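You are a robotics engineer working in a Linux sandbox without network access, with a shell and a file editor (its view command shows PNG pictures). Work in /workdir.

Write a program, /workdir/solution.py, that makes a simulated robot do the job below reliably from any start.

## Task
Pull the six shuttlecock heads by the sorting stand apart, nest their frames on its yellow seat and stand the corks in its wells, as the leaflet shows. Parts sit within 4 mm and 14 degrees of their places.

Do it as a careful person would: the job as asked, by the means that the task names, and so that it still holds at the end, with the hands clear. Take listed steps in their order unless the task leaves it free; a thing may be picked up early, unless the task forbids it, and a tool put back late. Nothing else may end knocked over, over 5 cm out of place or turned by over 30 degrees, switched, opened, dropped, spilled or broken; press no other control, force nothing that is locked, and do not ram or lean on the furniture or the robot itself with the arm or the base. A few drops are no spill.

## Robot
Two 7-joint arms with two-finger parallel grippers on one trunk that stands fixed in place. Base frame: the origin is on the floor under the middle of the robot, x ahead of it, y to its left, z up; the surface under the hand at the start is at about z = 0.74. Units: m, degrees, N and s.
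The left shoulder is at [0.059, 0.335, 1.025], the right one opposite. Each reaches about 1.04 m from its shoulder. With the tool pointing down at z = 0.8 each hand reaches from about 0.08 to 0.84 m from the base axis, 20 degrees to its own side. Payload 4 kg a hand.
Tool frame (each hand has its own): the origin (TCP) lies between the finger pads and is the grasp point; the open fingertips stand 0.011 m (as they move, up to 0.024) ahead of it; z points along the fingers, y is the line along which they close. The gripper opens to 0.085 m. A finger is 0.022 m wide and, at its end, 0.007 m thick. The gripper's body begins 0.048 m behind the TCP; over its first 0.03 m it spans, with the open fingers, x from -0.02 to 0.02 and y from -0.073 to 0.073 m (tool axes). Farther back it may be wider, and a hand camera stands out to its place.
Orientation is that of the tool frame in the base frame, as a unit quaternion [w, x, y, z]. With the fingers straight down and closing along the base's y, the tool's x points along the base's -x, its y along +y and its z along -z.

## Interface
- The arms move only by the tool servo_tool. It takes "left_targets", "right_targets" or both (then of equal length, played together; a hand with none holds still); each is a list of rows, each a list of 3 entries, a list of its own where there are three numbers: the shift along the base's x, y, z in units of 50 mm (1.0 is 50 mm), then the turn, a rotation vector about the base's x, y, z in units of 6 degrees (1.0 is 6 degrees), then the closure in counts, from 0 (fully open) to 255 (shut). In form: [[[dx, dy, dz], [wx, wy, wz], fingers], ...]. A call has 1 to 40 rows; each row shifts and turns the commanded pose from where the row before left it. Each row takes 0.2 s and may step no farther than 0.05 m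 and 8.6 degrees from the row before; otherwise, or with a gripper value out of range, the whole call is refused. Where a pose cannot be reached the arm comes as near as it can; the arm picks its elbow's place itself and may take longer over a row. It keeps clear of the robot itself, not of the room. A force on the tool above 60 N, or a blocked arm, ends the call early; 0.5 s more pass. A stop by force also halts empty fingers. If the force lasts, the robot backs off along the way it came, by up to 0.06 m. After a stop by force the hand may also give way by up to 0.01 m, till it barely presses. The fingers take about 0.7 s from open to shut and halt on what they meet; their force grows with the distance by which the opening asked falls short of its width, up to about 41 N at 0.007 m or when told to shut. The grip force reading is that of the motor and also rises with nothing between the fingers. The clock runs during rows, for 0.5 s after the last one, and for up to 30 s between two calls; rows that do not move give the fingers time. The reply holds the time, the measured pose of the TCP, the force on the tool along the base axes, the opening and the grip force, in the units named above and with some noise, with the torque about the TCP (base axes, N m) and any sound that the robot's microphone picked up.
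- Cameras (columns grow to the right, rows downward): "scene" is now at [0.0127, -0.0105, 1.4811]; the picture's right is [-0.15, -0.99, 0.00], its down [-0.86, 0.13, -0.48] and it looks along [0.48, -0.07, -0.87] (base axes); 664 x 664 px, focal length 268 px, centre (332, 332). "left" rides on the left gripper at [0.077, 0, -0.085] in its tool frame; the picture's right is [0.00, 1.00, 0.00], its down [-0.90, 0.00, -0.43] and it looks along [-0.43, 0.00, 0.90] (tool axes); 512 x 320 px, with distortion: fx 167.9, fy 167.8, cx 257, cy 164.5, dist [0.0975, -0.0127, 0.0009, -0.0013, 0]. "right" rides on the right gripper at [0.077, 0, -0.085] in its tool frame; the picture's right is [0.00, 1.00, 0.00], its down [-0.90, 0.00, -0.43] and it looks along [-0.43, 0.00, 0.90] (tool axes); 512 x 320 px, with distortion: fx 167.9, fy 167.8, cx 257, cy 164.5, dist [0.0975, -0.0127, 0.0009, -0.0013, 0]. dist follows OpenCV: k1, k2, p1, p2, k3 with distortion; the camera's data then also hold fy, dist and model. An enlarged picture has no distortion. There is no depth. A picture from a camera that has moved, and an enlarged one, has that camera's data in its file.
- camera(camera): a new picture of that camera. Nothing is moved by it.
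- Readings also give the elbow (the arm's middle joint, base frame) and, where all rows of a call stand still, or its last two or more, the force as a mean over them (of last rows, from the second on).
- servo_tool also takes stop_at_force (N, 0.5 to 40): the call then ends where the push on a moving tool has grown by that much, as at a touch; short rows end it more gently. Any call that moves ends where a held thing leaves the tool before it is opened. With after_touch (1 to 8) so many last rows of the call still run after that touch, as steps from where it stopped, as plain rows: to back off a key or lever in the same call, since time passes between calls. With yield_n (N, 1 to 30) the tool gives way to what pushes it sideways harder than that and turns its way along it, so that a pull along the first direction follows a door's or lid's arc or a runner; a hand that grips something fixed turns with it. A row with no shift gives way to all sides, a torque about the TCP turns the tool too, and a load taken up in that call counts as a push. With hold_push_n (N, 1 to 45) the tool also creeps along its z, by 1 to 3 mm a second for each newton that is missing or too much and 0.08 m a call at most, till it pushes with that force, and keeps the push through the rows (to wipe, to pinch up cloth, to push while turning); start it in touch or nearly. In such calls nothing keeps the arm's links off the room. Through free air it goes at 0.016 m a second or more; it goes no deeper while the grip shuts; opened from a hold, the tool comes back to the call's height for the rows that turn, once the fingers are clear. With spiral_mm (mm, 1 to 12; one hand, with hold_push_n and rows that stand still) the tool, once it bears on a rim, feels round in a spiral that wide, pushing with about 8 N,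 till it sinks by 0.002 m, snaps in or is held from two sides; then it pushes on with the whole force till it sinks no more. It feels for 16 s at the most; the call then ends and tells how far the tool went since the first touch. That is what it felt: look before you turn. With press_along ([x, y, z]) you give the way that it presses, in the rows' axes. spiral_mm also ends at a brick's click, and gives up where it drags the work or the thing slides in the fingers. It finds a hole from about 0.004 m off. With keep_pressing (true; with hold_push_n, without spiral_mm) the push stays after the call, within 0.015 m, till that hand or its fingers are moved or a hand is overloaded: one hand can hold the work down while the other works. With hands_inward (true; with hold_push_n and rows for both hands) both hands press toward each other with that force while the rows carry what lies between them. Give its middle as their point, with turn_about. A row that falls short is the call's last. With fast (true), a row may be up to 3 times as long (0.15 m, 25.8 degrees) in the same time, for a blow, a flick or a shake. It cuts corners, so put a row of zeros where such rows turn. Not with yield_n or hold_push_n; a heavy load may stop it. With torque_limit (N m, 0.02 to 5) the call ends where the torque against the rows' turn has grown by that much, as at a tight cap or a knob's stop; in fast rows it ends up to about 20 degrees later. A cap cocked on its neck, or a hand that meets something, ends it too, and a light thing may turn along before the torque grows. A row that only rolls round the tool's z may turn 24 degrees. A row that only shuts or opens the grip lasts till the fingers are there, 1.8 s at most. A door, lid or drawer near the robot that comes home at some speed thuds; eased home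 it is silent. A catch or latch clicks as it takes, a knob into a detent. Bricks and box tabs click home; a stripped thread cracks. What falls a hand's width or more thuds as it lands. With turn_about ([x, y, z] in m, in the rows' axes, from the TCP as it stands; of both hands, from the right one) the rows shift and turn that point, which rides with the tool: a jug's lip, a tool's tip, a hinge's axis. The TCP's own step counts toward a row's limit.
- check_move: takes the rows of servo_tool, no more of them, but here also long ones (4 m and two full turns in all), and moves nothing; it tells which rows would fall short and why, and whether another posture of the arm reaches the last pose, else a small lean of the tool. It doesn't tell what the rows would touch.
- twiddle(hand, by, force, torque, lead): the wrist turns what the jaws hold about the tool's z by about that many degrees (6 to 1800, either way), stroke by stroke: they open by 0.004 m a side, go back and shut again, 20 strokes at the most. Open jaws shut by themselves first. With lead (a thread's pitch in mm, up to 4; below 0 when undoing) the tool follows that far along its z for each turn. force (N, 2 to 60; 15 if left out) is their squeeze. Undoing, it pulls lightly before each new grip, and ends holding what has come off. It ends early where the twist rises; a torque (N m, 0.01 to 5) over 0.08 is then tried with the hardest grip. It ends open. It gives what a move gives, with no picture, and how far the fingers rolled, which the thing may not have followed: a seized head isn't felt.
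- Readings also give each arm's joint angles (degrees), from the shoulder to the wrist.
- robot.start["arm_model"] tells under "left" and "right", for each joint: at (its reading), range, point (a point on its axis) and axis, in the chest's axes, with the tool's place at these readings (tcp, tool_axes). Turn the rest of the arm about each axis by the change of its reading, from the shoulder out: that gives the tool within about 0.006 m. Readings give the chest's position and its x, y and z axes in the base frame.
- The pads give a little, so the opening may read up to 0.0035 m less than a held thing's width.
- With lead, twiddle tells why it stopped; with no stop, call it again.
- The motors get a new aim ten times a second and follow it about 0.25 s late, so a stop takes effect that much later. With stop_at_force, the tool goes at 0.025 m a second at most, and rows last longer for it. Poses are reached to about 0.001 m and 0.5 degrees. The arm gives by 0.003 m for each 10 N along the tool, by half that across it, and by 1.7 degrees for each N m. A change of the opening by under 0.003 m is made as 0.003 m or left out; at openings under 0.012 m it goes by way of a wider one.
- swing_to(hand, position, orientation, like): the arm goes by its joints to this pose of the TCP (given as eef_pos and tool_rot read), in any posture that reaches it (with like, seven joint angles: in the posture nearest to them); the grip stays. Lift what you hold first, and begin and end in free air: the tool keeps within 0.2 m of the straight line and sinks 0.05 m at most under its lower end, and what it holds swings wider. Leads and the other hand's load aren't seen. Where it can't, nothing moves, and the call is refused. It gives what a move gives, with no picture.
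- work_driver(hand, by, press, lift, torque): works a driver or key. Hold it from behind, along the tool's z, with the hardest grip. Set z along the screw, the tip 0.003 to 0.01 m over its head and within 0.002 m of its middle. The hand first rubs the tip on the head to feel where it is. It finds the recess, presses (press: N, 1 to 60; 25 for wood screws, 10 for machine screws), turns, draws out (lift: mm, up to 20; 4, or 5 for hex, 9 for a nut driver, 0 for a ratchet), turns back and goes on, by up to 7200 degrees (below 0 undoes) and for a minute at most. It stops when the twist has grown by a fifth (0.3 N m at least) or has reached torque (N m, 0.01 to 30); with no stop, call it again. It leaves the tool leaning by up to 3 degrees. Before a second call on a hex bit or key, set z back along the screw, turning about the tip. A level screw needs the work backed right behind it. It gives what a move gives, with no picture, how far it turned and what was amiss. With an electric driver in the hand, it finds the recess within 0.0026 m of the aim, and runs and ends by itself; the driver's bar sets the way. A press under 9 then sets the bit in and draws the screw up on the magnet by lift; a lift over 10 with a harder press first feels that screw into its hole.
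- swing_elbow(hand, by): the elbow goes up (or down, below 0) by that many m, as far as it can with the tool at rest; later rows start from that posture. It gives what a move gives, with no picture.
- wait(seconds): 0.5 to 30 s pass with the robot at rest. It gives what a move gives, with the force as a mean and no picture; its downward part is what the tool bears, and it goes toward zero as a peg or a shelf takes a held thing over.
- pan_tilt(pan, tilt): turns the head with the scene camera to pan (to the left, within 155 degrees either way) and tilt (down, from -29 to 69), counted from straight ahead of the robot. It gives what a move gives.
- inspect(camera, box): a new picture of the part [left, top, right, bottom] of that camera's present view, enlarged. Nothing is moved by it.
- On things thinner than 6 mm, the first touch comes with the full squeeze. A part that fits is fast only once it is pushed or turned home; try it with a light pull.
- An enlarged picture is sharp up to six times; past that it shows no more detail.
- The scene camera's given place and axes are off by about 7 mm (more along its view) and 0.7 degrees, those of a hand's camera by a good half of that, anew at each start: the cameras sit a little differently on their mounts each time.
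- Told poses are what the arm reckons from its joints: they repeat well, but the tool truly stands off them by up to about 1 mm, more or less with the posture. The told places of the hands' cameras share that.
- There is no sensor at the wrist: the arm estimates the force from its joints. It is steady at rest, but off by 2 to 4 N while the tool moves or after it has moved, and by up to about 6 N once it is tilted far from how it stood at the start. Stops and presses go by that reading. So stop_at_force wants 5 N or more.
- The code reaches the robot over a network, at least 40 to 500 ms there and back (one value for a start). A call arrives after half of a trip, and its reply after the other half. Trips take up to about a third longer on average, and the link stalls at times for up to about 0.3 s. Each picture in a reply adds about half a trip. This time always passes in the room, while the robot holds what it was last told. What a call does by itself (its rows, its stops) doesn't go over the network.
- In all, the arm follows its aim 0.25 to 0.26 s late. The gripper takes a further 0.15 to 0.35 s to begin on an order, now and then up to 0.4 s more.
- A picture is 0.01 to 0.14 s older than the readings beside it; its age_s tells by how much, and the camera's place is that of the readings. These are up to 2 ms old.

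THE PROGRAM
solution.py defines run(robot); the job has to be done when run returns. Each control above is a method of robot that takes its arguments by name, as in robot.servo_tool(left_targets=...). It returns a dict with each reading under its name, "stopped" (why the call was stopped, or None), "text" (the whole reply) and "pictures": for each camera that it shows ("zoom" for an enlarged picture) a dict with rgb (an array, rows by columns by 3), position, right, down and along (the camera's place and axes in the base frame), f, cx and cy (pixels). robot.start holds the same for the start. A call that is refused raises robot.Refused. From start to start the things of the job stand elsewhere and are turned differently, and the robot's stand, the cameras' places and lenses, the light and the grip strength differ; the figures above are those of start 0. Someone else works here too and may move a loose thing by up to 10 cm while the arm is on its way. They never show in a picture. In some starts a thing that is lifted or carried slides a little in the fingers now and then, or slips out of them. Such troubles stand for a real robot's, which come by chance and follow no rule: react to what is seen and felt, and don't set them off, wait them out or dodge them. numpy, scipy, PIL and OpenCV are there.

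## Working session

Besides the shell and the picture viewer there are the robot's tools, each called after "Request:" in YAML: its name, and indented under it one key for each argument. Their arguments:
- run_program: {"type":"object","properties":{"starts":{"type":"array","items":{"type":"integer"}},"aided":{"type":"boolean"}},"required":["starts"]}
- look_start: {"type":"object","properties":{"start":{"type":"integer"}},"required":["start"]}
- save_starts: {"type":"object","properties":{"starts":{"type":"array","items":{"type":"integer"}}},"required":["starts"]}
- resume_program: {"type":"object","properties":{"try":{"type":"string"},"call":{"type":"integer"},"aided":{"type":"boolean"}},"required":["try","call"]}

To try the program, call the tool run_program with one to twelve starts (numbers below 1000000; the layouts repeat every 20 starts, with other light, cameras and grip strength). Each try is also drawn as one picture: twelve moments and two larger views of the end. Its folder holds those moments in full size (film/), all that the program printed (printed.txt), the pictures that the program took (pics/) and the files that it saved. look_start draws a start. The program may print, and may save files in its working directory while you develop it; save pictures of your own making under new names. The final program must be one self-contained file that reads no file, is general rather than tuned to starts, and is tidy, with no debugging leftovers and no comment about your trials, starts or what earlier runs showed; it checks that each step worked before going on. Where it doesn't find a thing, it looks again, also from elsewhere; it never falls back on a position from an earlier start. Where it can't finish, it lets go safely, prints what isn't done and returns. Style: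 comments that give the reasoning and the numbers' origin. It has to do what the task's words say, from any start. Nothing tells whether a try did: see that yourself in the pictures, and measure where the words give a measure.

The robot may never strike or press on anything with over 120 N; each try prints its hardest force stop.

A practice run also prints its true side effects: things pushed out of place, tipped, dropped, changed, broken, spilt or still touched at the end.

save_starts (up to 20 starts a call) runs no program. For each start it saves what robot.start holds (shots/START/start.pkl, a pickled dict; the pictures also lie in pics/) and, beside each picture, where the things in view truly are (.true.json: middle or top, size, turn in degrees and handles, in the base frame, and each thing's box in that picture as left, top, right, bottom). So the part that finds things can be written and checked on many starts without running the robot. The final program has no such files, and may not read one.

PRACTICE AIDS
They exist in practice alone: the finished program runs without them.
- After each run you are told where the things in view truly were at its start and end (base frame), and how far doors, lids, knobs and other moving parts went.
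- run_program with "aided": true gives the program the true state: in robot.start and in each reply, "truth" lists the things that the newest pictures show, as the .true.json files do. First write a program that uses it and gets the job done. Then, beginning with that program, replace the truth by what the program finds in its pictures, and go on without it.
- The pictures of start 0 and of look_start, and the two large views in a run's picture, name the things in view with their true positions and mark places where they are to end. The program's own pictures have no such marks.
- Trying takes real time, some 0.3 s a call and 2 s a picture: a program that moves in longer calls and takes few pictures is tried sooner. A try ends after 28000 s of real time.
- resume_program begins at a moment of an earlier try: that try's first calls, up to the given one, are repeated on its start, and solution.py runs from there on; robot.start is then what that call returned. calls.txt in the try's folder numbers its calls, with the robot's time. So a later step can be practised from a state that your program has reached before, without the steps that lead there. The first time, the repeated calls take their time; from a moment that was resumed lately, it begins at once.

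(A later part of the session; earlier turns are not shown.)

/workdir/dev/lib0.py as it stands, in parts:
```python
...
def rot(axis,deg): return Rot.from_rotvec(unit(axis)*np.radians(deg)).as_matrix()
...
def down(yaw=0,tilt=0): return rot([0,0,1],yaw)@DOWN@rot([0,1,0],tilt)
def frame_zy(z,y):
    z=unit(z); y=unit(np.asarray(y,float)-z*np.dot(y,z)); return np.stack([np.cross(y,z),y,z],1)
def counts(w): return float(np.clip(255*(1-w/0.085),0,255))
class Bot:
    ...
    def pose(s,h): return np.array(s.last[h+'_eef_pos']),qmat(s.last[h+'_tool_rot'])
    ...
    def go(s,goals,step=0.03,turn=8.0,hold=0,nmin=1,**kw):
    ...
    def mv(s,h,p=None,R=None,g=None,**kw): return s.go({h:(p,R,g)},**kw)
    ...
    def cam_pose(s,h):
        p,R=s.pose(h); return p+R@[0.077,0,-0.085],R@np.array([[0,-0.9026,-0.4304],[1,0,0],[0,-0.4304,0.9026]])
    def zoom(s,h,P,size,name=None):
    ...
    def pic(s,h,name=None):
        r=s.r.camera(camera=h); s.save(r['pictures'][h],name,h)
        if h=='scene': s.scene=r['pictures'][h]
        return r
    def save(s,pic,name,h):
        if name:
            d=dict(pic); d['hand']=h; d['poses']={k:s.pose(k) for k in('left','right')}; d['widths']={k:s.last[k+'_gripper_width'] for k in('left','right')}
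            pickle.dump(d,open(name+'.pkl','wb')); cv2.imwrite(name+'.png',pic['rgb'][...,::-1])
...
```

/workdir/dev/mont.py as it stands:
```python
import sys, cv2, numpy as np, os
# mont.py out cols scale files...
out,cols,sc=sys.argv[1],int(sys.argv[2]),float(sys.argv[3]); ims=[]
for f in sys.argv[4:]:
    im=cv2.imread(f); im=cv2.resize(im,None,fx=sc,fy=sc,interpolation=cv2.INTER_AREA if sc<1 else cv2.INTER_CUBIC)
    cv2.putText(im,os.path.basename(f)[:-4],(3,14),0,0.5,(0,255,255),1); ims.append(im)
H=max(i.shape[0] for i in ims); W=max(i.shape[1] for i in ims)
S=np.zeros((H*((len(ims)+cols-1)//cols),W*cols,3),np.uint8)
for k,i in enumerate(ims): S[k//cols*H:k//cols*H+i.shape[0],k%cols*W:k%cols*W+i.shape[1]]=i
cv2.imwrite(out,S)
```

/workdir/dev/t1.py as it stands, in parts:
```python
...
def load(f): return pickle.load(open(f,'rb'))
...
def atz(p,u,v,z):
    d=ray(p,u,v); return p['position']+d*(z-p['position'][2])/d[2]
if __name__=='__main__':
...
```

```bash
cd /workdir/dev; cat > e6.py <<'EOF'
import builtins
def run(robot):
    b=Bot(robot)
    global print
    P=builtins.print
    print=lambda *a,**k:None
    b.pic('scene')
    near=lambda r,Q:[P('   T',x['name'],x['centre'],x.get('yaw'),x.get('tilt')) for x in r['truth'] if np.linalg.norm(np.array(x['centre'][:2])-Q[:2])<0.03]
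    b.mv('right',[0.40,-0.2,0.92],down(-90))
    K=np.array([0.36,0.22,0.753]); ax=np.array([0,-np.sin(np.radians(79)),np.cos(np.radians(79))])
    G=K+ax*0.005
    R=down(-90,0); R=rot([1,0,0],47)@R
    P(R)
    b.mv('left',G-R[:,2]*0.07,R,g=counts(0.045))
    near(b.zoom('left',K,0.06,'f0'),K)
    b.mv('left',G-R[:,2]*0.0185,step=0.01,stop_at_force=6)
    b.mv('left',g=255,hold=3); P(b.last['left_gripper_width'],b.last['left_joint angles'])
    near(b.zoom('left',K,0.06,'f1'),K)
    b.zoom('scene',K+[0,0,0.05],0.35,'s0')
    b.mv('left',G-R[:,2]*0.0185+[0,0,0.04])
    R2=rot([1,0,0],-32)@down(-90,0)
    G2=np.array([0.36,0.20,0.74+0.0165])
    b.mv('left',G2-R2[:,2]*0.0185+[0,0,0.04],R2); P(b.last['left_joint angles'],b.pose('left')[0]-(G2-R2[:,2]*0.0185+[0,0,0.04]))
    b.mv('left',G2-R2[:,2]*0.0185+[0,0,0.008])
    b.mv('left',G2-R2[:,2]*0.0185+[0,0,-0.004],step=0.003,stop_at_force=5); P(b.pose('left')[0]-(G2-R2[:,2]*0.0185),b.last['stopped'])
    near(b.zoom('left',G2,0.06,'f2'),G2)
    b.zoom('scene',K+[0,0,0.05],0.35,'s1')
    b.mv('left',g=counts(0.045),hold=3)
    b.mv('left',G2-R2[:,2]*0.07)
    b.mv('left',G2+[0,0,0.06],down(-90))
    near(b.zoom('left',G2,0.06,'f3'),G2)
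    b.mv('left',[0.36,0.20,0.74+0.0155+0.024],step=0.01)
    b.mv('left',g=255,hold=3); P(b.last['left_gripper_width'])
    b.mv('left',[0.36,0.20,0.88])
    near(b.zoom('left',np.array([0.36,0.20,0.85]),0.06,'f4'),G2)
    W=np.array([0.4935,-0.0935,0.748])
    b.mv('left',W+[0,0,0.13],down(-45)); P(b.last['left_joint angles'])
    b.mv('left',W+[0,0,0.07])
    near(b.zoom('left',W+[0,0,0.03],0.08,'f5'),W)
    b.mv('left',W+[0,0,0.05])
    b.mv('left',W+[0,0,0.03],step=0.003,stop_at_force=6); P(b.pose('left')[0],b.last['stopped'])
    near(b.zoom('left',W+[0,0,0.02],0.08,'f6'),W)
    b.mv('left',g=counts(0.036),hold=3)
    b.mv('left',W+[0,0,0.08])
    near(b.zoom('left',W+[0,0,0.02],0.08,'f7'),W)
    # gripper profile seen by the other hand
    b.mv('left',[0.40,0.1,0.90],down(-180),g=counts(0.045))
    b.mv('right',[0.40,-0.17,0.92],frame_zy([0,1,-0.25],[1,0,0]),g=0)
    b.pic('right','p0'); b.zoom('right',np.array([0.40,0.1,0.96]),0.26,'p1'); P(b.pose('right'),b.last['right_joint angles'])
    b.mv('left',[0.40,0.1,0.90],down(-90))
    b.zoom('right',np.array([0.40,0.1,0.96]),0.26,'p2')
EOF
cat lib0.py e6.py > ../solution.py
```

```text
(no output)
```

Request:
resume_program:
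  try: "005_start0"
  call: 54
  aided: true

```text
start 0: the program crashed; ended at 124 s after 35 calls; force stops 0; side effects: none; picture: runs/008_start0/film.png
truly, at the start (base frame, m): used cork middle [0.43, 0.195, 0.753], turned -63.0 degrees; used frame middle [0.442, 0.171, 0.757], turned -63.0 degrees; used cork middle [0.321, 0.098, 0.753], turned 97.0 degrees; used frame middle [0.318, 0.124, 0.757], turned 97.0 degrees; used cork middle [0.338, 0.013, 0.753], turned -54.0 degrees; used frame middle [0.354, -0.008, 0.757], turned -54.0 degrees; used cork middle [0.256, -0.084, 0.753], turned -71.0 degrees; used frame middle [0.265, -0.109, 0.757], turned -71.0 degrees; used cork middle [0.327, -0.24, 0.753], turned 72.0 degrees; used frame middle [0.335, -0.215, 0.757], turned 72.0 degrees; used cork middle [0.516, -0.271, 0.753], turned -77.0 degrees; used frame middle [0.522, -0.297, 0.757], turned -77.0 degrees; setting cone middle [0.45, 0.375, 0.775], turned 90.0 degrees; leaflet middle [0.698, 0.0, 0.873], turned -74.0 degrees; setting cone middle [0.52, 0.415, 0.775], turned 90.0 degrees; setting cone middle [0.375, 0.375, 0.775], turned 90.0 degrees
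truly, at the end (base frame, m): used cork middle [0.494, -0.094, 0.759], turned -45.0 degrees; used frame middle [0.47, 0.022, 0.771], turned -90.0 degrees; used cork middle [0.321, 0.098, 0.753], turned 97.0 degrees; used frame middle [0.318, 0.124, 0.757], turned 97.0 degrees; used cork middle [0.338, 0.013, 0.753], turned -54.0 degrees; used frame middle [0.354, -0.008, 0.757], turned -54.0 degrees; used cork middle [0.256, -0.084, 0.753], turned -71.0 degrees; used frame middle [0.265, -0.109, 0.757], turned -71.0 degrees; used cork middle [0.327, -0.24, 0.753], turned 72.0 degrees; used frame middle [0.335, -0.215, 0.757], turned 72.0 degrees; used cork middle [0.516, -0.271, 0.753], turned -77.0 degrees; setting cone middle [0.375, 0.375, 0.775], turned 90.0 degrees; setting cone middle [0.45, 0.375, 0.775], turned 90.0 degrees; leaflet middle [0.698, 0.0, 0.873], turned -74.0 degrees; scrap tray middle [0.34, -0.46, 0.755], turned -90.0 degrees; setting cone middle [0.52, 0.415, 0.775], turned 90.0 degrees
[[-0.      1.      0.    ]
 [ 0.682   0.      0.7314]
 [ 0.7314  0.     -0.682 ]]
   T used cork [0.36, 0.22, 0.753] -88.0 79
0.0261 [51.3, 54.7, 2.5, 102.7, 29.7, 64.5, -162.2]
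   T used cork [0.36, 0.22, 0.753] -92.0 79
[-43.6, 45.0, -50.0, 131.8, 2.6, 17.5, -89.6] [ 0.0006 -0.0002  0.0004]
[ 0.0002 -0.0005  0.0004] stopped in row 5 (left hand): the force on the tool changed by as much as was asked; the commanded pose now lies on the row's line, as far along as the tool got
   T used cork [0.36, 0.2, 0.752] -90.0 0
   T used cork [0.36, 0.2, 0.751] -90.0 0
0.0261
   T used cork [0.36, 0.2, 0.852] -90.0 0
[52.6, 48.6, 17.5, 64.5, -13.6, 68.6, -170.9]
   T used cork [0.494, -0.094, 0.79] -45.0 0
[ 0.4934 -0.0934  0.7876] stopped in row 6 (left hand): the force on the tool changed by as much as was asked; the commanded pose now lies on the row's line, as far along as the tool got
   T used cork [0.494, -0.094, 0.76] -45.0 0
   T used cork [0.494, -0.094, 0.759] -45.0 0
Traceback (most recent call last):
  File "solution.py", line 121, in run
    b.pic('right','p0'); b.zoom('right',np.array([0.40,0.1,0.96]),0.26,'p1'); P(b.pose('right'),b.last['right_joint angles'])
                         ~~~~~~^^^^^^^^^^^^^^^^^^^^^^^^^^^^^^^^^^^^^^^^^^^^^
  File "solution.py", line 58, in zoom
    r=s.r.inspect(camera=h,box=[int(round(t)) for t in (u-a,v-b,u+a,v+b)])
Refused: -10 is not a number from 0 to 320
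```

```bash
cd /workdir/dev; R=$(ls -d ../runs/* | tail -1); echo $R;  python3 mont.py m.png 3 1 $R/f?.png $R/p?.png;  python3 mont.py m2.png 2 0.8 $R/s0.png $R/s1.png
```

```text
../runs/008_start0
```

View /workdir/dev/m.png

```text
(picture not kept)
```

View /workdir/dev/m2.png

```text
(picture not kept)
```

```bash
cd /workdir/dev; tail -2 ../runs/008_start0/calls.txt; cat > e7.py <<'EOF'
import builtins
def run(robot):
    b=Bot(robot)
    global print
    P=builtins.print
    print=lambda *a,**k:None
    b.mv('left',[0.40,0.12,0.86],down(-180),g=counts(0.045))
    b.mv('right',[0.40,-0.12,0.89],frame_zy([0,1,0.0],[1,0,0]),g=0)
    def z(n):
        r=robot.inspect(camera='right',box=[128,0,384,160]); b.save(r['pictures']['zoom'],n,'right'); P(n,b.pose('right')[0],b.pose('left')[0],b.last['left_gripper_width'])
    z('p1')
    b.mv('left',None,down(-90)); z('p2')
    b.mv('left',g=counts(0.026),hold=3); z('p3')
    b.mv('left',g=counts(0.06),hold=3); z('p4')
EOF
cat lib0.py e7.py > ../solution.py
```

```text
87 123.5 s servo_tool
88 123.7 s camera
```

Request:
resume_program:
  try: "008_start0"
  call: 87

```text
start 0: the program ran to its end; ended at 134 s after 9 calls; force stops 0; side effects: none; picture: runs/009_start0/film.png
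truly, at the start (base frame, m): used cork middle [0.43, 0.195, 0.753], turned -63.0 degrees; used frame middle [0.442, 0.171, 0.757], turned -63.0 degrees; used cork middle [0.321, 0.098, 0.753], turned 97.0 degrees; used frame middle [0.318, 0.124, 0.757], turned 97.0 degrees; used cork middle [0.338, 0.013, 0.753], turned -54.0 degrees; used frame middle [0.354, -0.008, 0.757], turned -54.0 degrees; used cork middle [0.256, -0.084, 0.753], turned -71.0 degrees; used frame middle [0.265, -0.109, 0.757], turned -71.0 degrees; used cork middle [0.327, -0.24, 0.753], turned 72.0 degrees; used frame middle [0.335, -0.215, 0.757], turned 72.0 degrees; used cork middle [0.516, -0.271, 0.753], turned -77.0 degrees; used frame middle [0.522, -0.297, 0.757], turned -77.0 degrees; setting cone middle [0.45, 0.375, 0.775], turned 90.0 degrees; leaflet middle [0.698, 0.0, 0.873], turned -74.0 degrees; setting cone middle [0.52, 0.415, 0.775], turned 90.0 degrees; setting cone middle [0.375, 0.375, 0.775], turned 90.0 degrees
truly, at the end (base frame, m): used cork middle [0.494, -0.094, 0.759], turned -45.0 degrees; used frame middle [0.47, 0.022, 0.771], turned -90.0 degrees; used cork middle [0.321, 0.098, 0.753], turned 97.0 degrees; used frame middle [0.318, 0.124, 0.757], turned 97.0 degrees; used cork middle [0.338, 0.013, 0.753], turned -54.0 degrees; used frame middle [0.354, -0.008, 0.757], turned -54.0 degrees; used cork middle [0.256, -0.084, 0.753], turned -71.0 degrees; used frame middle [0.265, -0.109, 0.757], turned -71.0 degrees; used cork middle [0.327, -0.24, 0.753], turned 72.0 degrees; used frame middle [0.335, -0.215, 0.757], turned 72.0 degrees; setting cone middle [0.375, 0.375, 0.775], turned 90.0 degrees; setting cone middle [0.45, 0.375, 0.775],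 turned 90.0 degrees; leaflet middle [0.698, 0.0, 0.873], turned -74.0 degrees; setting cone middle [0.52, 0.415, 0.775], turned 90.0 degrees; setting cone middle [0.375, 0.45, 0.775], turned 90.0 degrees; setting cone middle [0.45, 0.45, 0.775], turned 90.0 degrees
p1 [ 0.3996 -0.1188  0.8892] [0.4001 0.1202 0.8603] 0.0447
p2 [ 0.3999 -0.1202  0.889 ] [0.3999 0.1197 0.8607] 0.0447
p3 [ 0.3999 -0.1202  0.889 ] [0.3998 0.1195 0.8606] 0.0261
p4 [ 0.3999 -0.1202  0.889 ] [0.3998 0.1196 0.8606] 0.06
```

```bash
cd /workdir/dev; R=$(ls -d ../runs/* | tail -1); echo $R; cat > t2.py <<'EOF'
import sys
from t1 import *
R=sys.argv[1]; ims=[]
for n in ['p1','p2','p3','p4']:
    p=load(f'{R}/{n}.pkl'); T,Rm=p['poses']['left']
    res=0.0005; a=np.arange(-0.12,0.12,res); zz=np.arange(0.24,-0.04,-res)
    A,Z=np.meshgrid(a,zz); P=np.stack([T[0]+A,np.full_like(A,T[1]),T[2]+Z],-1)-p['position']
    d=P@p['along']; u=p['f']*(P@p['right'])/d+p['cx']; v=p['f']*(P@p['down'])/d+p['cy']
    im=cv2.remap(p['rgb'],u.astype('f4'),v.astype('f4'),cv2.INTER_CUBIC); im=(255*(im/255.)**0.6).astype(np.uint8)
    for k in range(-120,121,20): cv2.line(im,(int(240+k*2),0),(int(240+k*2),560),(255,255,0) if k else (255,0,0),1); cv2.putText(im,str(k),(int(240+k*2),555),0,0.35,(255,0,0))
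    for k in range(-40,240,20): cv2.line(im,(0,int(480-k*2)),(480,int(480-k*2)),(255,255,0) if k else (255,0,0),1); cv2.putText(im,str(k),(0,int(480-k*2)),0,0.35,(255,0,0))
    ims.append(im)
cv2.imwrite('m.png',np.hstack(ims[:2]+ims[3:])[...,::-1])
EOF
python3 t2.py $R
```

```text
../runs/009_start0
```

View /workdir/dev/m.png

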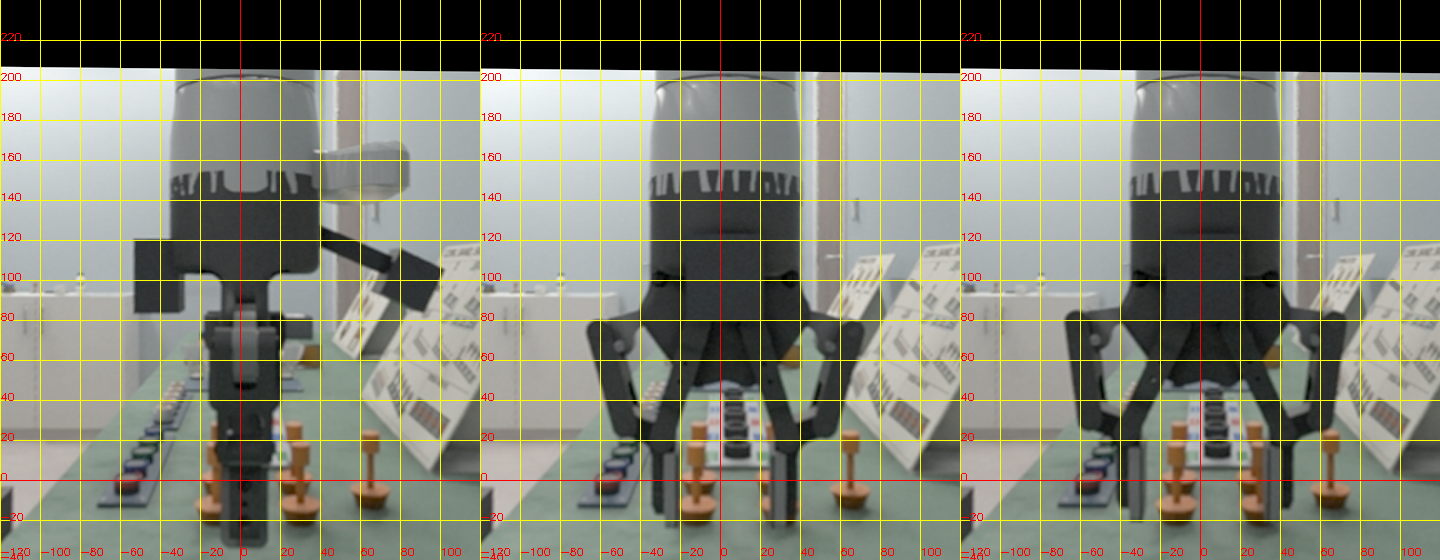

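```bash
cd /workdir/dev; cat > vis.py <<'EOF'
import numpy as np, cv2
from scipy.spatial.transform import Rotation
MM=0.001
UP=np.array([0.,0,1])
WHITE,BLUE,TAN,YELLOW,DARK=range(5)
D=dict(cr=13.0,ch=23.0,dome=12.0,domer=13.0,b0=17.5,b1=22.0,tan=11.3,hole=6.0,
       ringr=18.9,ringh=38.0,ringH=4.0,ringW=1.2,rib0r=11.0,rib0h=6.0,rib1r=18.3,rib1h=36.0,ribw=1.3,discr=12.0,disch=5.7,discH=1.4,off=18.0,
       seatr=17.0,seath=8.0,wo=17.6,wi=14.0,wh=14.0,wx=24.0,wy0=-67.0,wp=48.0,px0=-58.,px1=58.,py0=-190.,py1=45.,
       fx0=-50.,fx1=-38.,fy0=-22.,fy1=22.,kx0=-56.,kx1=-44.,ky0=-137.,ky1=-93.)
def unit(v):
    v=np.asarray(v,float); return v/np.maximum(np.linalg.norm(v,axis=-1,keepdims=True),1e-12)
def dot(a,b): return np.einsum('...i,...i->...',a,b)
def circle(r,h,n,centre=(0,0)):
    a=2*np.pi*(np.arange(n)+0.5)/n
    out=np.stack([np.cos(a),np.sin(a),0*a],1)
    return out*r+[centre[0],centre[1],h],np.cross(UP,out)*2*np.pi*r/n,out
def line(a,b,n):
    a,b=np.asarray(a,float),np.asarray(b,float)
    t=((np.arange(n)+0.5)/n)[:,None]
    return a[...,None,:]+t*(b-a)[...,None,:],(b-a)[...,None,:]/n+0*t
class Outline:
    def __init__(s,eye): s.eye=eye[:,None,:]; s.parts=[]
    def across(s,p,t):
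        m=np.cross(t,unit(p-s.eye)); w=np.linalg.norm(m,axis=-1); return m/np.maximum(w,1e-9)[...,None],w
    def add(s,p,m,w,colour,depth=9.0):
        s.parts.append((p+0*m,m,w,np.full(m.shape[1],colour),depth+0*w))
    def edge(s,p,t,out,colour,seen=True,depth=9.0):
        m,w=s.across(p,t); s.add(p,m*np.sign(dot(m,out))[...,None],w*seen,colour,depth)
    def strip(s,p,t,sides,colour,seen=True):
        m,w=s.across(p,t); half=sum(np.abs(dot(m,x)) for x in sides)/2
        for k in(1,-1): s.add(p+k*half[...,None]*m,k*m,w*seen,colour,half)
    def facing(s,p,n): return dot(unit(s.eye-p),n)
    def arrays(s):
        p,m,w,c,d=zip(*s.parts)
        return np.concatenate(p,1)*MM,np.concatenate(m,1),np.concatenate(w,1),np.concatenate(c),np.concatenate(d,1)*MM
def outline(kind,eye,n=32,ribs=True):
    eye=eye/MM; o=Outline(eye)
    if kind in('cork','head'):
        c=np.array([0,0,D['dome']]); v=unit(eye-c); dist=np.linalg.norm(eye-c,axis=1)[:,None,None]
        e1=unit(np.cross(UP,v)+[1e-9,0,0]); e2=np.cross(v,e1)
        a=np.pi*(np.arange(n//2)+0.5)/(n//2)
        m=np.cos(a)[:,None]*e1[:,None]-np.sin(a)[:,None]*e2[:,None]; k=D['domer']/dist
        m=m*np.sqrt(1-k*k)+k*v[:,None]
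        p=c+D['domer']*m
        o.add(p,m,(p[...,2]>0.3)*(m[...,2]<0)*np.pi*D['cr']/(n//2),WHITE)
        k=np.clip(D['cr']/np.linalg.norm(eye[:,:2],axis=1),0,1)[:,None]; toward=np.cross(e1,UP)
        for sgn in(1,-1):
            side=sgn*e1*np.sqrt(1-k*k)+k*toward
            p,t=line(side*D['cr']+[0,0,D['dome']],side*D['cr']+[0,0,D['b0']],max(n//12,1))
            o.edge(p,t,side[:,None],WHITE,k<1)
        p,t,out=circle(D['cr'],(D['b0']+D['b1'])/2,n)
        o.strip(p,t,[UP*(D['b1']-D['b0'])],BLUE,o.facing(p,out)>0.05)
    if kind=='cork':
        p,t,out=circle(D['cr'],D['ch'],n); top=o.facing(p,UP)>0.1
        o.edge(p,t,out,WHITE,top&(o.facing(p,out)<0),1.0)
        p,t,out=circle(D['tan'],D['ch'],n); o.edge(p,t,out,TAN,o.facing(p,UP)>0.15)
        p,t,out=circle(D['hole'],D['ch'],n//2); o.edge(p,t,out,DARK,o.facing(p,UP)>0.15)
    if kind in('frame','head'):
        base=np.array([0,0,D['off'] if kind=='head' else 0])
        def clear(p):
            if kind=='frame': return True
            ray=unit(p-o.eye); c=np.array([0,0,13.0])-p; al=dot(c,ray)
            return (al>0)|(dot(c,c)-al*al>15**2)
        p,t,out=circle(D['ringr'],D['ringh'],n); p=p+base
        o.strip(p,t,[UP*D['ringH'],out*D['ringW']],WHITE,clear(p))
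        if ribs:
            out=circle(1,0,8)[2]
            p,t=line(out*D['rib0r']+[0,0,D['rib0h']],out*D['rib1r']+[0,0,D['rib1h']],8)
            p,t=p[:,2:].reshape(-1,3)+base,t[:,2:].reshape(-1,3)
            m,w=o.across(p,t); o.strip(p,t,[m*D['ribw']],WHITE,0.6*clear(p))
        if kind=='frame':
            p,t,out=circle(D['discr'],D['disch'],n*3//4); m,w=o.across(p,t); m=m*np.sign(dot(m,out))[...,None]
            o.add(p+m*np.abs(m[...,2:])*D['discH']/2,m,w,WHITE)
    if kind=='stand':
        p,t,out=circle(D['seatr'],D['seath'],n); o.edge(p,t,out,YELLOW,o.facing(p,out)<0)
        p,t,out=circle(D['seatr'],0,n); o.edge(p,t,out,YELLOW,o.facing(p,out)>0)
        for i in(1,-1):
            for j in range(3):
                c=(i*D['wx'],D['wy0']-j*D['wp'])
                p,t,out=circle(D['wo'],D['wh'],n//2,c); o.edge(p,t,-out,BLUE,o.facing(p,out)<-0.05)
                p,t,out=circle(D['wo'],0,n//2,c); o.edge(p,t,-out,BLUE,o.facing(p,out)>0.05)
                p,t,out=circle(D['wi'],D['wh'],n//2,c); o.edge(p,t,out,BLUE,o.facing(p,out)>0.05)
        for k,colour,cnt in(('p',BLUE,n//2),('f',WHITE,n//5),('k',WHITE,n//5)):
            x0,x1,y0,y1=[D[k+q] for q in('x0','x1','y0','y1')]
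            cs=np.array([[x0,y0,0],[x1,y0,0],[x1,y1,0],[x0,y1,0]])
            p,t=line(cs,np.roll(cs,-1,0),cnt); p,t=p.reshape(-1,3),t.reshape(-1,3); out=unit(np.cross(t,UP))
            if k=='p':
                o.edge(p-6*UP*0-(o.facing(p,out)>0)[...,None]*8*UP,t,out,colour,0.3)
            else: o.edge(p,t,out,colour,1,0.8)
    return o.arrays()
class Picture:
    def __init__(s,d,fix=None):
        s.rgb=d['rgb']; s.eye=np.array(d['position'],float)
        s.axes=Rotation.from_matrix(np.stack([d['right'],d['down'],d['along']],1)).as_matrix()
        if fix is not None: s.eye=s.eye+s.axes@fix[:3]; s.axes=s.axes@Rotation.from_rotvec(fix[3:]).as_matrix()
        s.f=d['f']; s.centre=np.array([d['cx'],d['cy']])-0.5; s.cache={}
    def project(s,P):
        q=(P-s.eye)@s.axes; return s.f*q[...,:2]/np.maximum(q[...,2:],1e-3)+s.centre
    def ray(s,uv):
        xy=(np.asarray(uv,float)-s.centre)/s.f
        return np.concatenate([xy,np.ones_like(xy[...,:1])],-1)@s.axes.T
    def at_height(s,uv,z):
        d=s.ray(uv); return s.eye+d*(z-s.eye[2])/d[...,2:]
    def pixel(s,P): return dot(P-s.eye,s.axes[:,2])/s.f
    def layers(s,sigma):
        key=round(2*np.log2(max(sigma,0.7)))
        if key not in s.cache:
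            r,g,b=cv2.split(cv2.GaussianBlur(s.rgb.astype(np.float32),(0,0),2**(key/2)))
            light=(r+g+b)/3
            L=[np.minimum(r,b)-1.5*np.maximum(g-(r+b)/2,0),1.5*(b-np.maximum(r,g*0.5+r*0.5)),2.5*np.maximum(r-b,-10),(r+g)/2-b,-light]
            s.cache[key]=[cv2.merge([x,light+10]) for x in L]
        return s.cache[key]
    def sample(s,P,colour,sigma):
        uv=s.project(P).astype(np.float32); out=np.empty(uv.shape,np.float32); L=s.layers(sigma)
        for c in np.unique(colour):
            k=colour==c; out[:,k]=cv2.remap(L[c],np.ascontiguousarray(uv[:,k]),None,cv2.INTER_LINEAR,borderMode=cv2.BORDER_REPLICATE)
        return out[...,0],out[...,1]
def model_in(pic,kind,R,foot,**kw):
    p,m,w,c,d=outline(kind,np.einsum('nji,nj->ni',R,pic.eye-foot),**kw)
    Rt=R.transpose(0,2,1)
    return p@Rt+foot[:,None],m@Rt,w,c,d
def evidence(pic,kind,R,foot,gap,**kw):
    p,m,w,c,d=model_in(pic,kind,R,foot,**kw); sigma=0.6*gap/pic.pixel(foot.mean(0))
    fi,li=pic.sample(p-m*np.minimum(d,gap)[...,None],c,sigma); fo,lo=pic.sample(p+m*gap,c,sigma)
    return np.tanh((fi-fo)/(li+lo)/0.12),w
def edge_offsets(pic,kind,R,foot,span,n=48):
    p,m,w,c,d=[x[0] if x.ndim>1 else x for x in model_in(pic,kind,R[None],foot[None],n=n)]
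    k=w>0.05; p,m,w,c,d=p[k],m[k],w[k],c[k],d[k]
    px=pic.pixel(foot); gap=max(span/5,1.2*px); s=np.linspace(-span,span,21)[:,None]
    fi,li=pic.sample(p+m*(s-gap)[...,None],c,0.5*gap/px); fo,lo=pic.sample(p+m*(s+gap)[...,None],c,0.5*gap/px)
    resp=(fi-fo)/(li+lo).mean(0)
    i=np.argmax((resp*np.exp(-0.5*(s/span)**2))[1:-1],0)+1; j=np.arange(len(i))
    a,b,e=resp[i-1,j],resp[i,j],resp[i+1,j]
    off=s[i,0]+np.clip(0.5*(a-e)/np.minimum(a-2*b+e,-1e-6),-1,1)*span/10
    # strips thinner than the blur look wider than they are
    off=off-np.where(d<gap,gap-d,0)*(d<0.79*MM)*0.9
    return p,m,off,w*np.tanh(np.maximum(b-0.03,0)/0.12),w
def refine(pics,kind,R,foot,prior=None,spans=(3,2,2,1.2,1.2,0.8,0.8,0.6)):
    R,foot=R.copy(),foot.copy()
    for span in spans:
        A,b,W,T=[],[],[],[]
        for pic in pics:
            sp=max(span*MM,2*pic.pixel(foot))
            p,m,off,w,w0=edge_offsets(pic,kind,R,foot,sp)
            A.append(np.hstack([m,np.cross(p-foot,m)])); b.append(off); W.append(w); T.append(np.full(len(w),sp/3))
        A,b,W,T=np.vstack(A),np.concatenate(b),np.concatenate(W),np.concatenate(T)
        H0=np.diag([1/0.01**2]*3+[1/0.3**2]*3); g0=np.zeros(6)
        if prior:
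            r=prior(R,foot); J=np.stack([(prior(Rotation.from_rotvec(e[3:]).as_matrix()@R,foot+e[:3])-r)/1e-5 for e in np.eye(6)*1e-5],1)
            H0=H0+J.T@J; g0=-J.T@r
        x=np.zeros(6)
        for it in range(4):
            res=b-A@x; ww=W/(1+(res/T/(2 if it==0 else 1))**2)**2/T**2/4
            H=H0+A.T@(A*ww[:,None]); x=np.linalg.solve(H,g0+A.T@(ww*b))
        R=Rotation.from_rotvec(x[3:]).as_matrix()@R; foot=foot+x[:3]
    return R,foot,dict(cost=np.sum(W*(1-1/(1+(res/T)**2)))/W.sum(),rms=np.sqrt(np.sum(ww*res**2)/ww.sum()),H=H)
def with_axis(a,spin=0.):
    a=unit(a); x=unit(np.cross([0.3,0.9,0.1],a)); y=np.cross(a,x); c,s=np.cos(spin),np.sin(spin)
    c,s=np.asarray(c)[...,None],np.asarray(s)[...,None]
    return np.stack([c*x+s*y,c*y-s*x,a+0*c],-1)
def best_spin(pic,kind,R,foot):
    Rs=R@Rotation.from_rotvec(np.arange(15)[:,None]*np.radians(3)*UP).as_matrix()
    e,w=evidence(pic,kind,Rs,np.tile(foot,(15,1)),1.5*MM); return Rs[np.argmax((e*w).sum(1))]
def overlay(pic,kind,R,foot,im=None,sc=1):
    if im is None: im=cv2.resize(pic.rgb,None,fx=sc,fy=sc,interpolation=cv2.INTER_CUBIC)
    p,m,w,c,d=model_in(pic,kind,R[None],foot[None],n=64)
    for uv,ww,cc in zip(pic.project(p[0]),w[0],c):
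        if ww>0.05: cv2.circle(im,tuple(int(x) for x in ((uv+0.5)*sc-0.5)*16),16,[(255,0,0),(255,255,0),(255,0,255),(255,0,0),(0,255,255)][cc],-1,cv2.LINE_AA,4)
    return im
EOF
cat > t3.py <<'EOF'
from vis import *
from t1 import load
import time
def ax(yaw,tilt): y,t=np.radians([yaw,tilt]); return np.array([np.sin(t)*np.cos(y),np.sin(t)*np.sin(y),np.cos(t)])
items=[('003_start0/'+n,'head',[0.321,0.098,0.753],ax(97,82),11.5) for n in('a5','a6','a7','a8','a9')]
items+=[('005_start0/c3','cork',[0.36,0.22,0.753],ax(-90,79),11.5),('008_start0/f0','cork',[0.36,0.22,0.753],ax(-90,79),11.5),('008_start0/f3','cork',[0.36,0.2,0.7515],UP,11.5),('008_start0/f4','cork',[0.36,0.2,0.852],UP,11.5),
 ('006_start0/d1','frame',[0.37,-0.069,0.76],UP,20),('005_start0/c8','frame',[0.47,0.022,0.771],UP,20),('005_start0/c4','frame',[0.469,0.022,0.815],UP,20)]
def fitall(items,show=False):
    ims=[];out=[]
    for f,kind,c,a,h in items:
        pic=Picture(load('../runs/'+f+'.pkl')); R=with_axis(a); foot=np.array(c)-a*h*MM
        R,foot,i=refine([pic],kind,R,foot,spans=(4,3,3)) if kind=='cork' else (R,foot,0)
        if kind!='cork':
            rng=np.random.default_rng(0); fs=foot+rng.normal(0,0.002,(300,3))*[1,1,0.3]
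            e,w=evidence(pic,kind,np.tile(R,(300,1,1)),fs,1.5*MM,ribs=False); foot=fs[np.argmax((e*w).sum(1))]
            R=best_spin(pic,kind,R,foot)
        t=time.time();R,foot,i=refine([pic],kind,R,foot); out.append((pic,kind,R,foot))
        e,w=evidence(pic,kind,R[None],foot[None],0.6*MM)
        if show:
            print(f,kind,(foot+R[:,2]*h*MM-c)*1000,'ang %.1f'%np.degrees(np.arccos(R[:,2]@a)),'cost %.2f rms %.3f'%(i['cost'],i['rms']*1000),'ev %.0f/%.0f'%((e*w).sum(),w.sum()),'t %.2f'%(time.time()-t))
            ims.append(overlay(pic,kind,R,foot))
    if show: cv2.imwrite('m.png',np.vstack([np.hstack(ims[i:i+3]) for i in range(0,12,3)])[...,::-1])
    return out
if __name__=='__main__': fitall(items,True)
EOF
python3 t3.py
```

```text
003_start0/a5 head [-1.2971  0.3559  2.4803] ang 0.7 cost 0.39 rms 0.099 ev 288/462 t 0.05
003_start0/a6 head [-0.0535  0.9791  2.5038] ang 0.5 cost 0.39 rms 0.093 ev 316/468 t 0.04
003_start0/a7 head [-0.51    0.7274  3.8196] ang 0.8 cost 0.42 rms 0.108 ev 382/466 t 0.04
003_start0/a8 head [0.0081 0.2487 4.2533] ang 1.2 cost 0.40 rms 0.105 ev 320/474 t 0.04
003_start0/a9 head [ 0.5433 -1.128   2.9313] ang 0.1 cost 0.40 rms 0.098 ev 308/477 t 0.05
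005_start0/c3 cork [0.0281 1.7762 7.2471] ang 3.5 cost 0.15 rms 0.071 ev 95/97 t 0.03
008_start0/f0 cork [-0.5801 -3.2132  4.9693] ang 1.8 cost 0.26 rms 0.089 ev 210/224 t 0.03
008_start0/f3 cork [0.2822 0.554  4.3575] ang 1.7 cost 0.13 rms 0.066 ev 240/245 t 0.03
008_start0/f4 cork [0.0622 0.2055 4.0219] ang 1.6 cost 0.14 rms 0.067 ev 215/239 t 0.03
006_start0/d1 frame [2.0349 1.751  4.2045] ang 0.2 cost 0.42 rms 0.099 ev 295/399 t 0.03
005_start0/c8 frame [2.5461 2.2414 3.4415] ang 0.7 cost 0.45 rms 0.106 ev 289/402 t 0.03
005_start0/c4 frame [2.3696 0.8853 0.8155] ang 1.4 cost 0.50 rms 0.121 ev 214/414 t 0.03
```

View /workdir/dev/m.png

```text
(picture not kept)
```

```bash
cd /workdir/dev; cat > e8.py <<'EOF'
import builtins
def run(robot):
    b=Bot(robot)
    global print
    P=builtins.print
    print=lambda *a,**k:None
    b.go({'left':([0.30,0.5,1.03],down(90),0),'right':([0.30,-0.5,1.03],down(-90),0)},step=0.05)
    P(b.last['left_joint angles'],b.last['right_joint angles'],[k for k in b.last if 'allow' in k],b.last.get('left joints allow a turn about the tool\'s z of'))
    r=robot.pan_tilt(pan=0,tilt=60); P(list(r['pictures']))
    b.pic('scene','sc'); S=np.array([0.47,-0.05,0.748])
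    b.zoom('scene',S,0.3,'sz')
    r=robot.check_move(left_targets=[[[0,0,0],[0,0,-40],0]]); P(r)
    r=robot.check_move(left_targets=[[[0,0,0],[0,0,10],0]]); P(r)
    r=robot.check_move(left_targets=[[[4,-4,0],[0,0,0],0],[[8,-8,0],[0,0,0],0]]); P(r)
    def z(h,n,pts):
        C,M=b.cam_pose(h); q=(pts-C)@M; xy=q[:,:2]/q[:,2:]; r2=(xy**2).sum(1,keepdims=True); uv=167.9*xy*(1+0.0975*r2-0.0127*r2*r2)+[257,164.5]
        lo=np.clip(uv.min(0),0,[512,320]); hi=np.clip(uv.max(0),0,[512,320])
        r=robot.inspect(camera=h,box=[int(lo[0]),int(lo[1]),int(hi[0]),int(hi[1])]); b.save(r['pictures']['zoom'],n,h); P(n,lo.round(),hi.round(),r['pictures']['zoom']['rgb'].shape,r['pictures']['zoom']['f'],b.last[h+'_joint angles'])
    pts=S+np.array([[x,y,0] for x in(-.07,.07) for y in(-.13,.13)])
    for h,s in(('left',1),('right',-1)):
        for i,(yaw,tilt,hz) in enumerate([(0,0,0.9),(90,0,0.92),(180,0,0.88),(270,0,0.92),(180,-25,0.86),(90,25,0.90),(0,25,0.86)]):
            R=down(s*yaw,tilt); C=np.array([0.077,0,-0.085]); look=R@unit([-0.25,0,0.97]); 
            eye=S-look*(hz+0.085-0.748)/-look[2]
            if i in(1,2,3,5,6) or 1: b.mv(h,eye-R@C,R,step=0.05)
            z(h,f'st_{h}{i}',pts)
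        b.mv(h,[0.30,s*0.5,1.03],down(s*90),step=0.05)
EOF
cat lib0.py e8.py > ../solution.py
```

```text
(no output)
```

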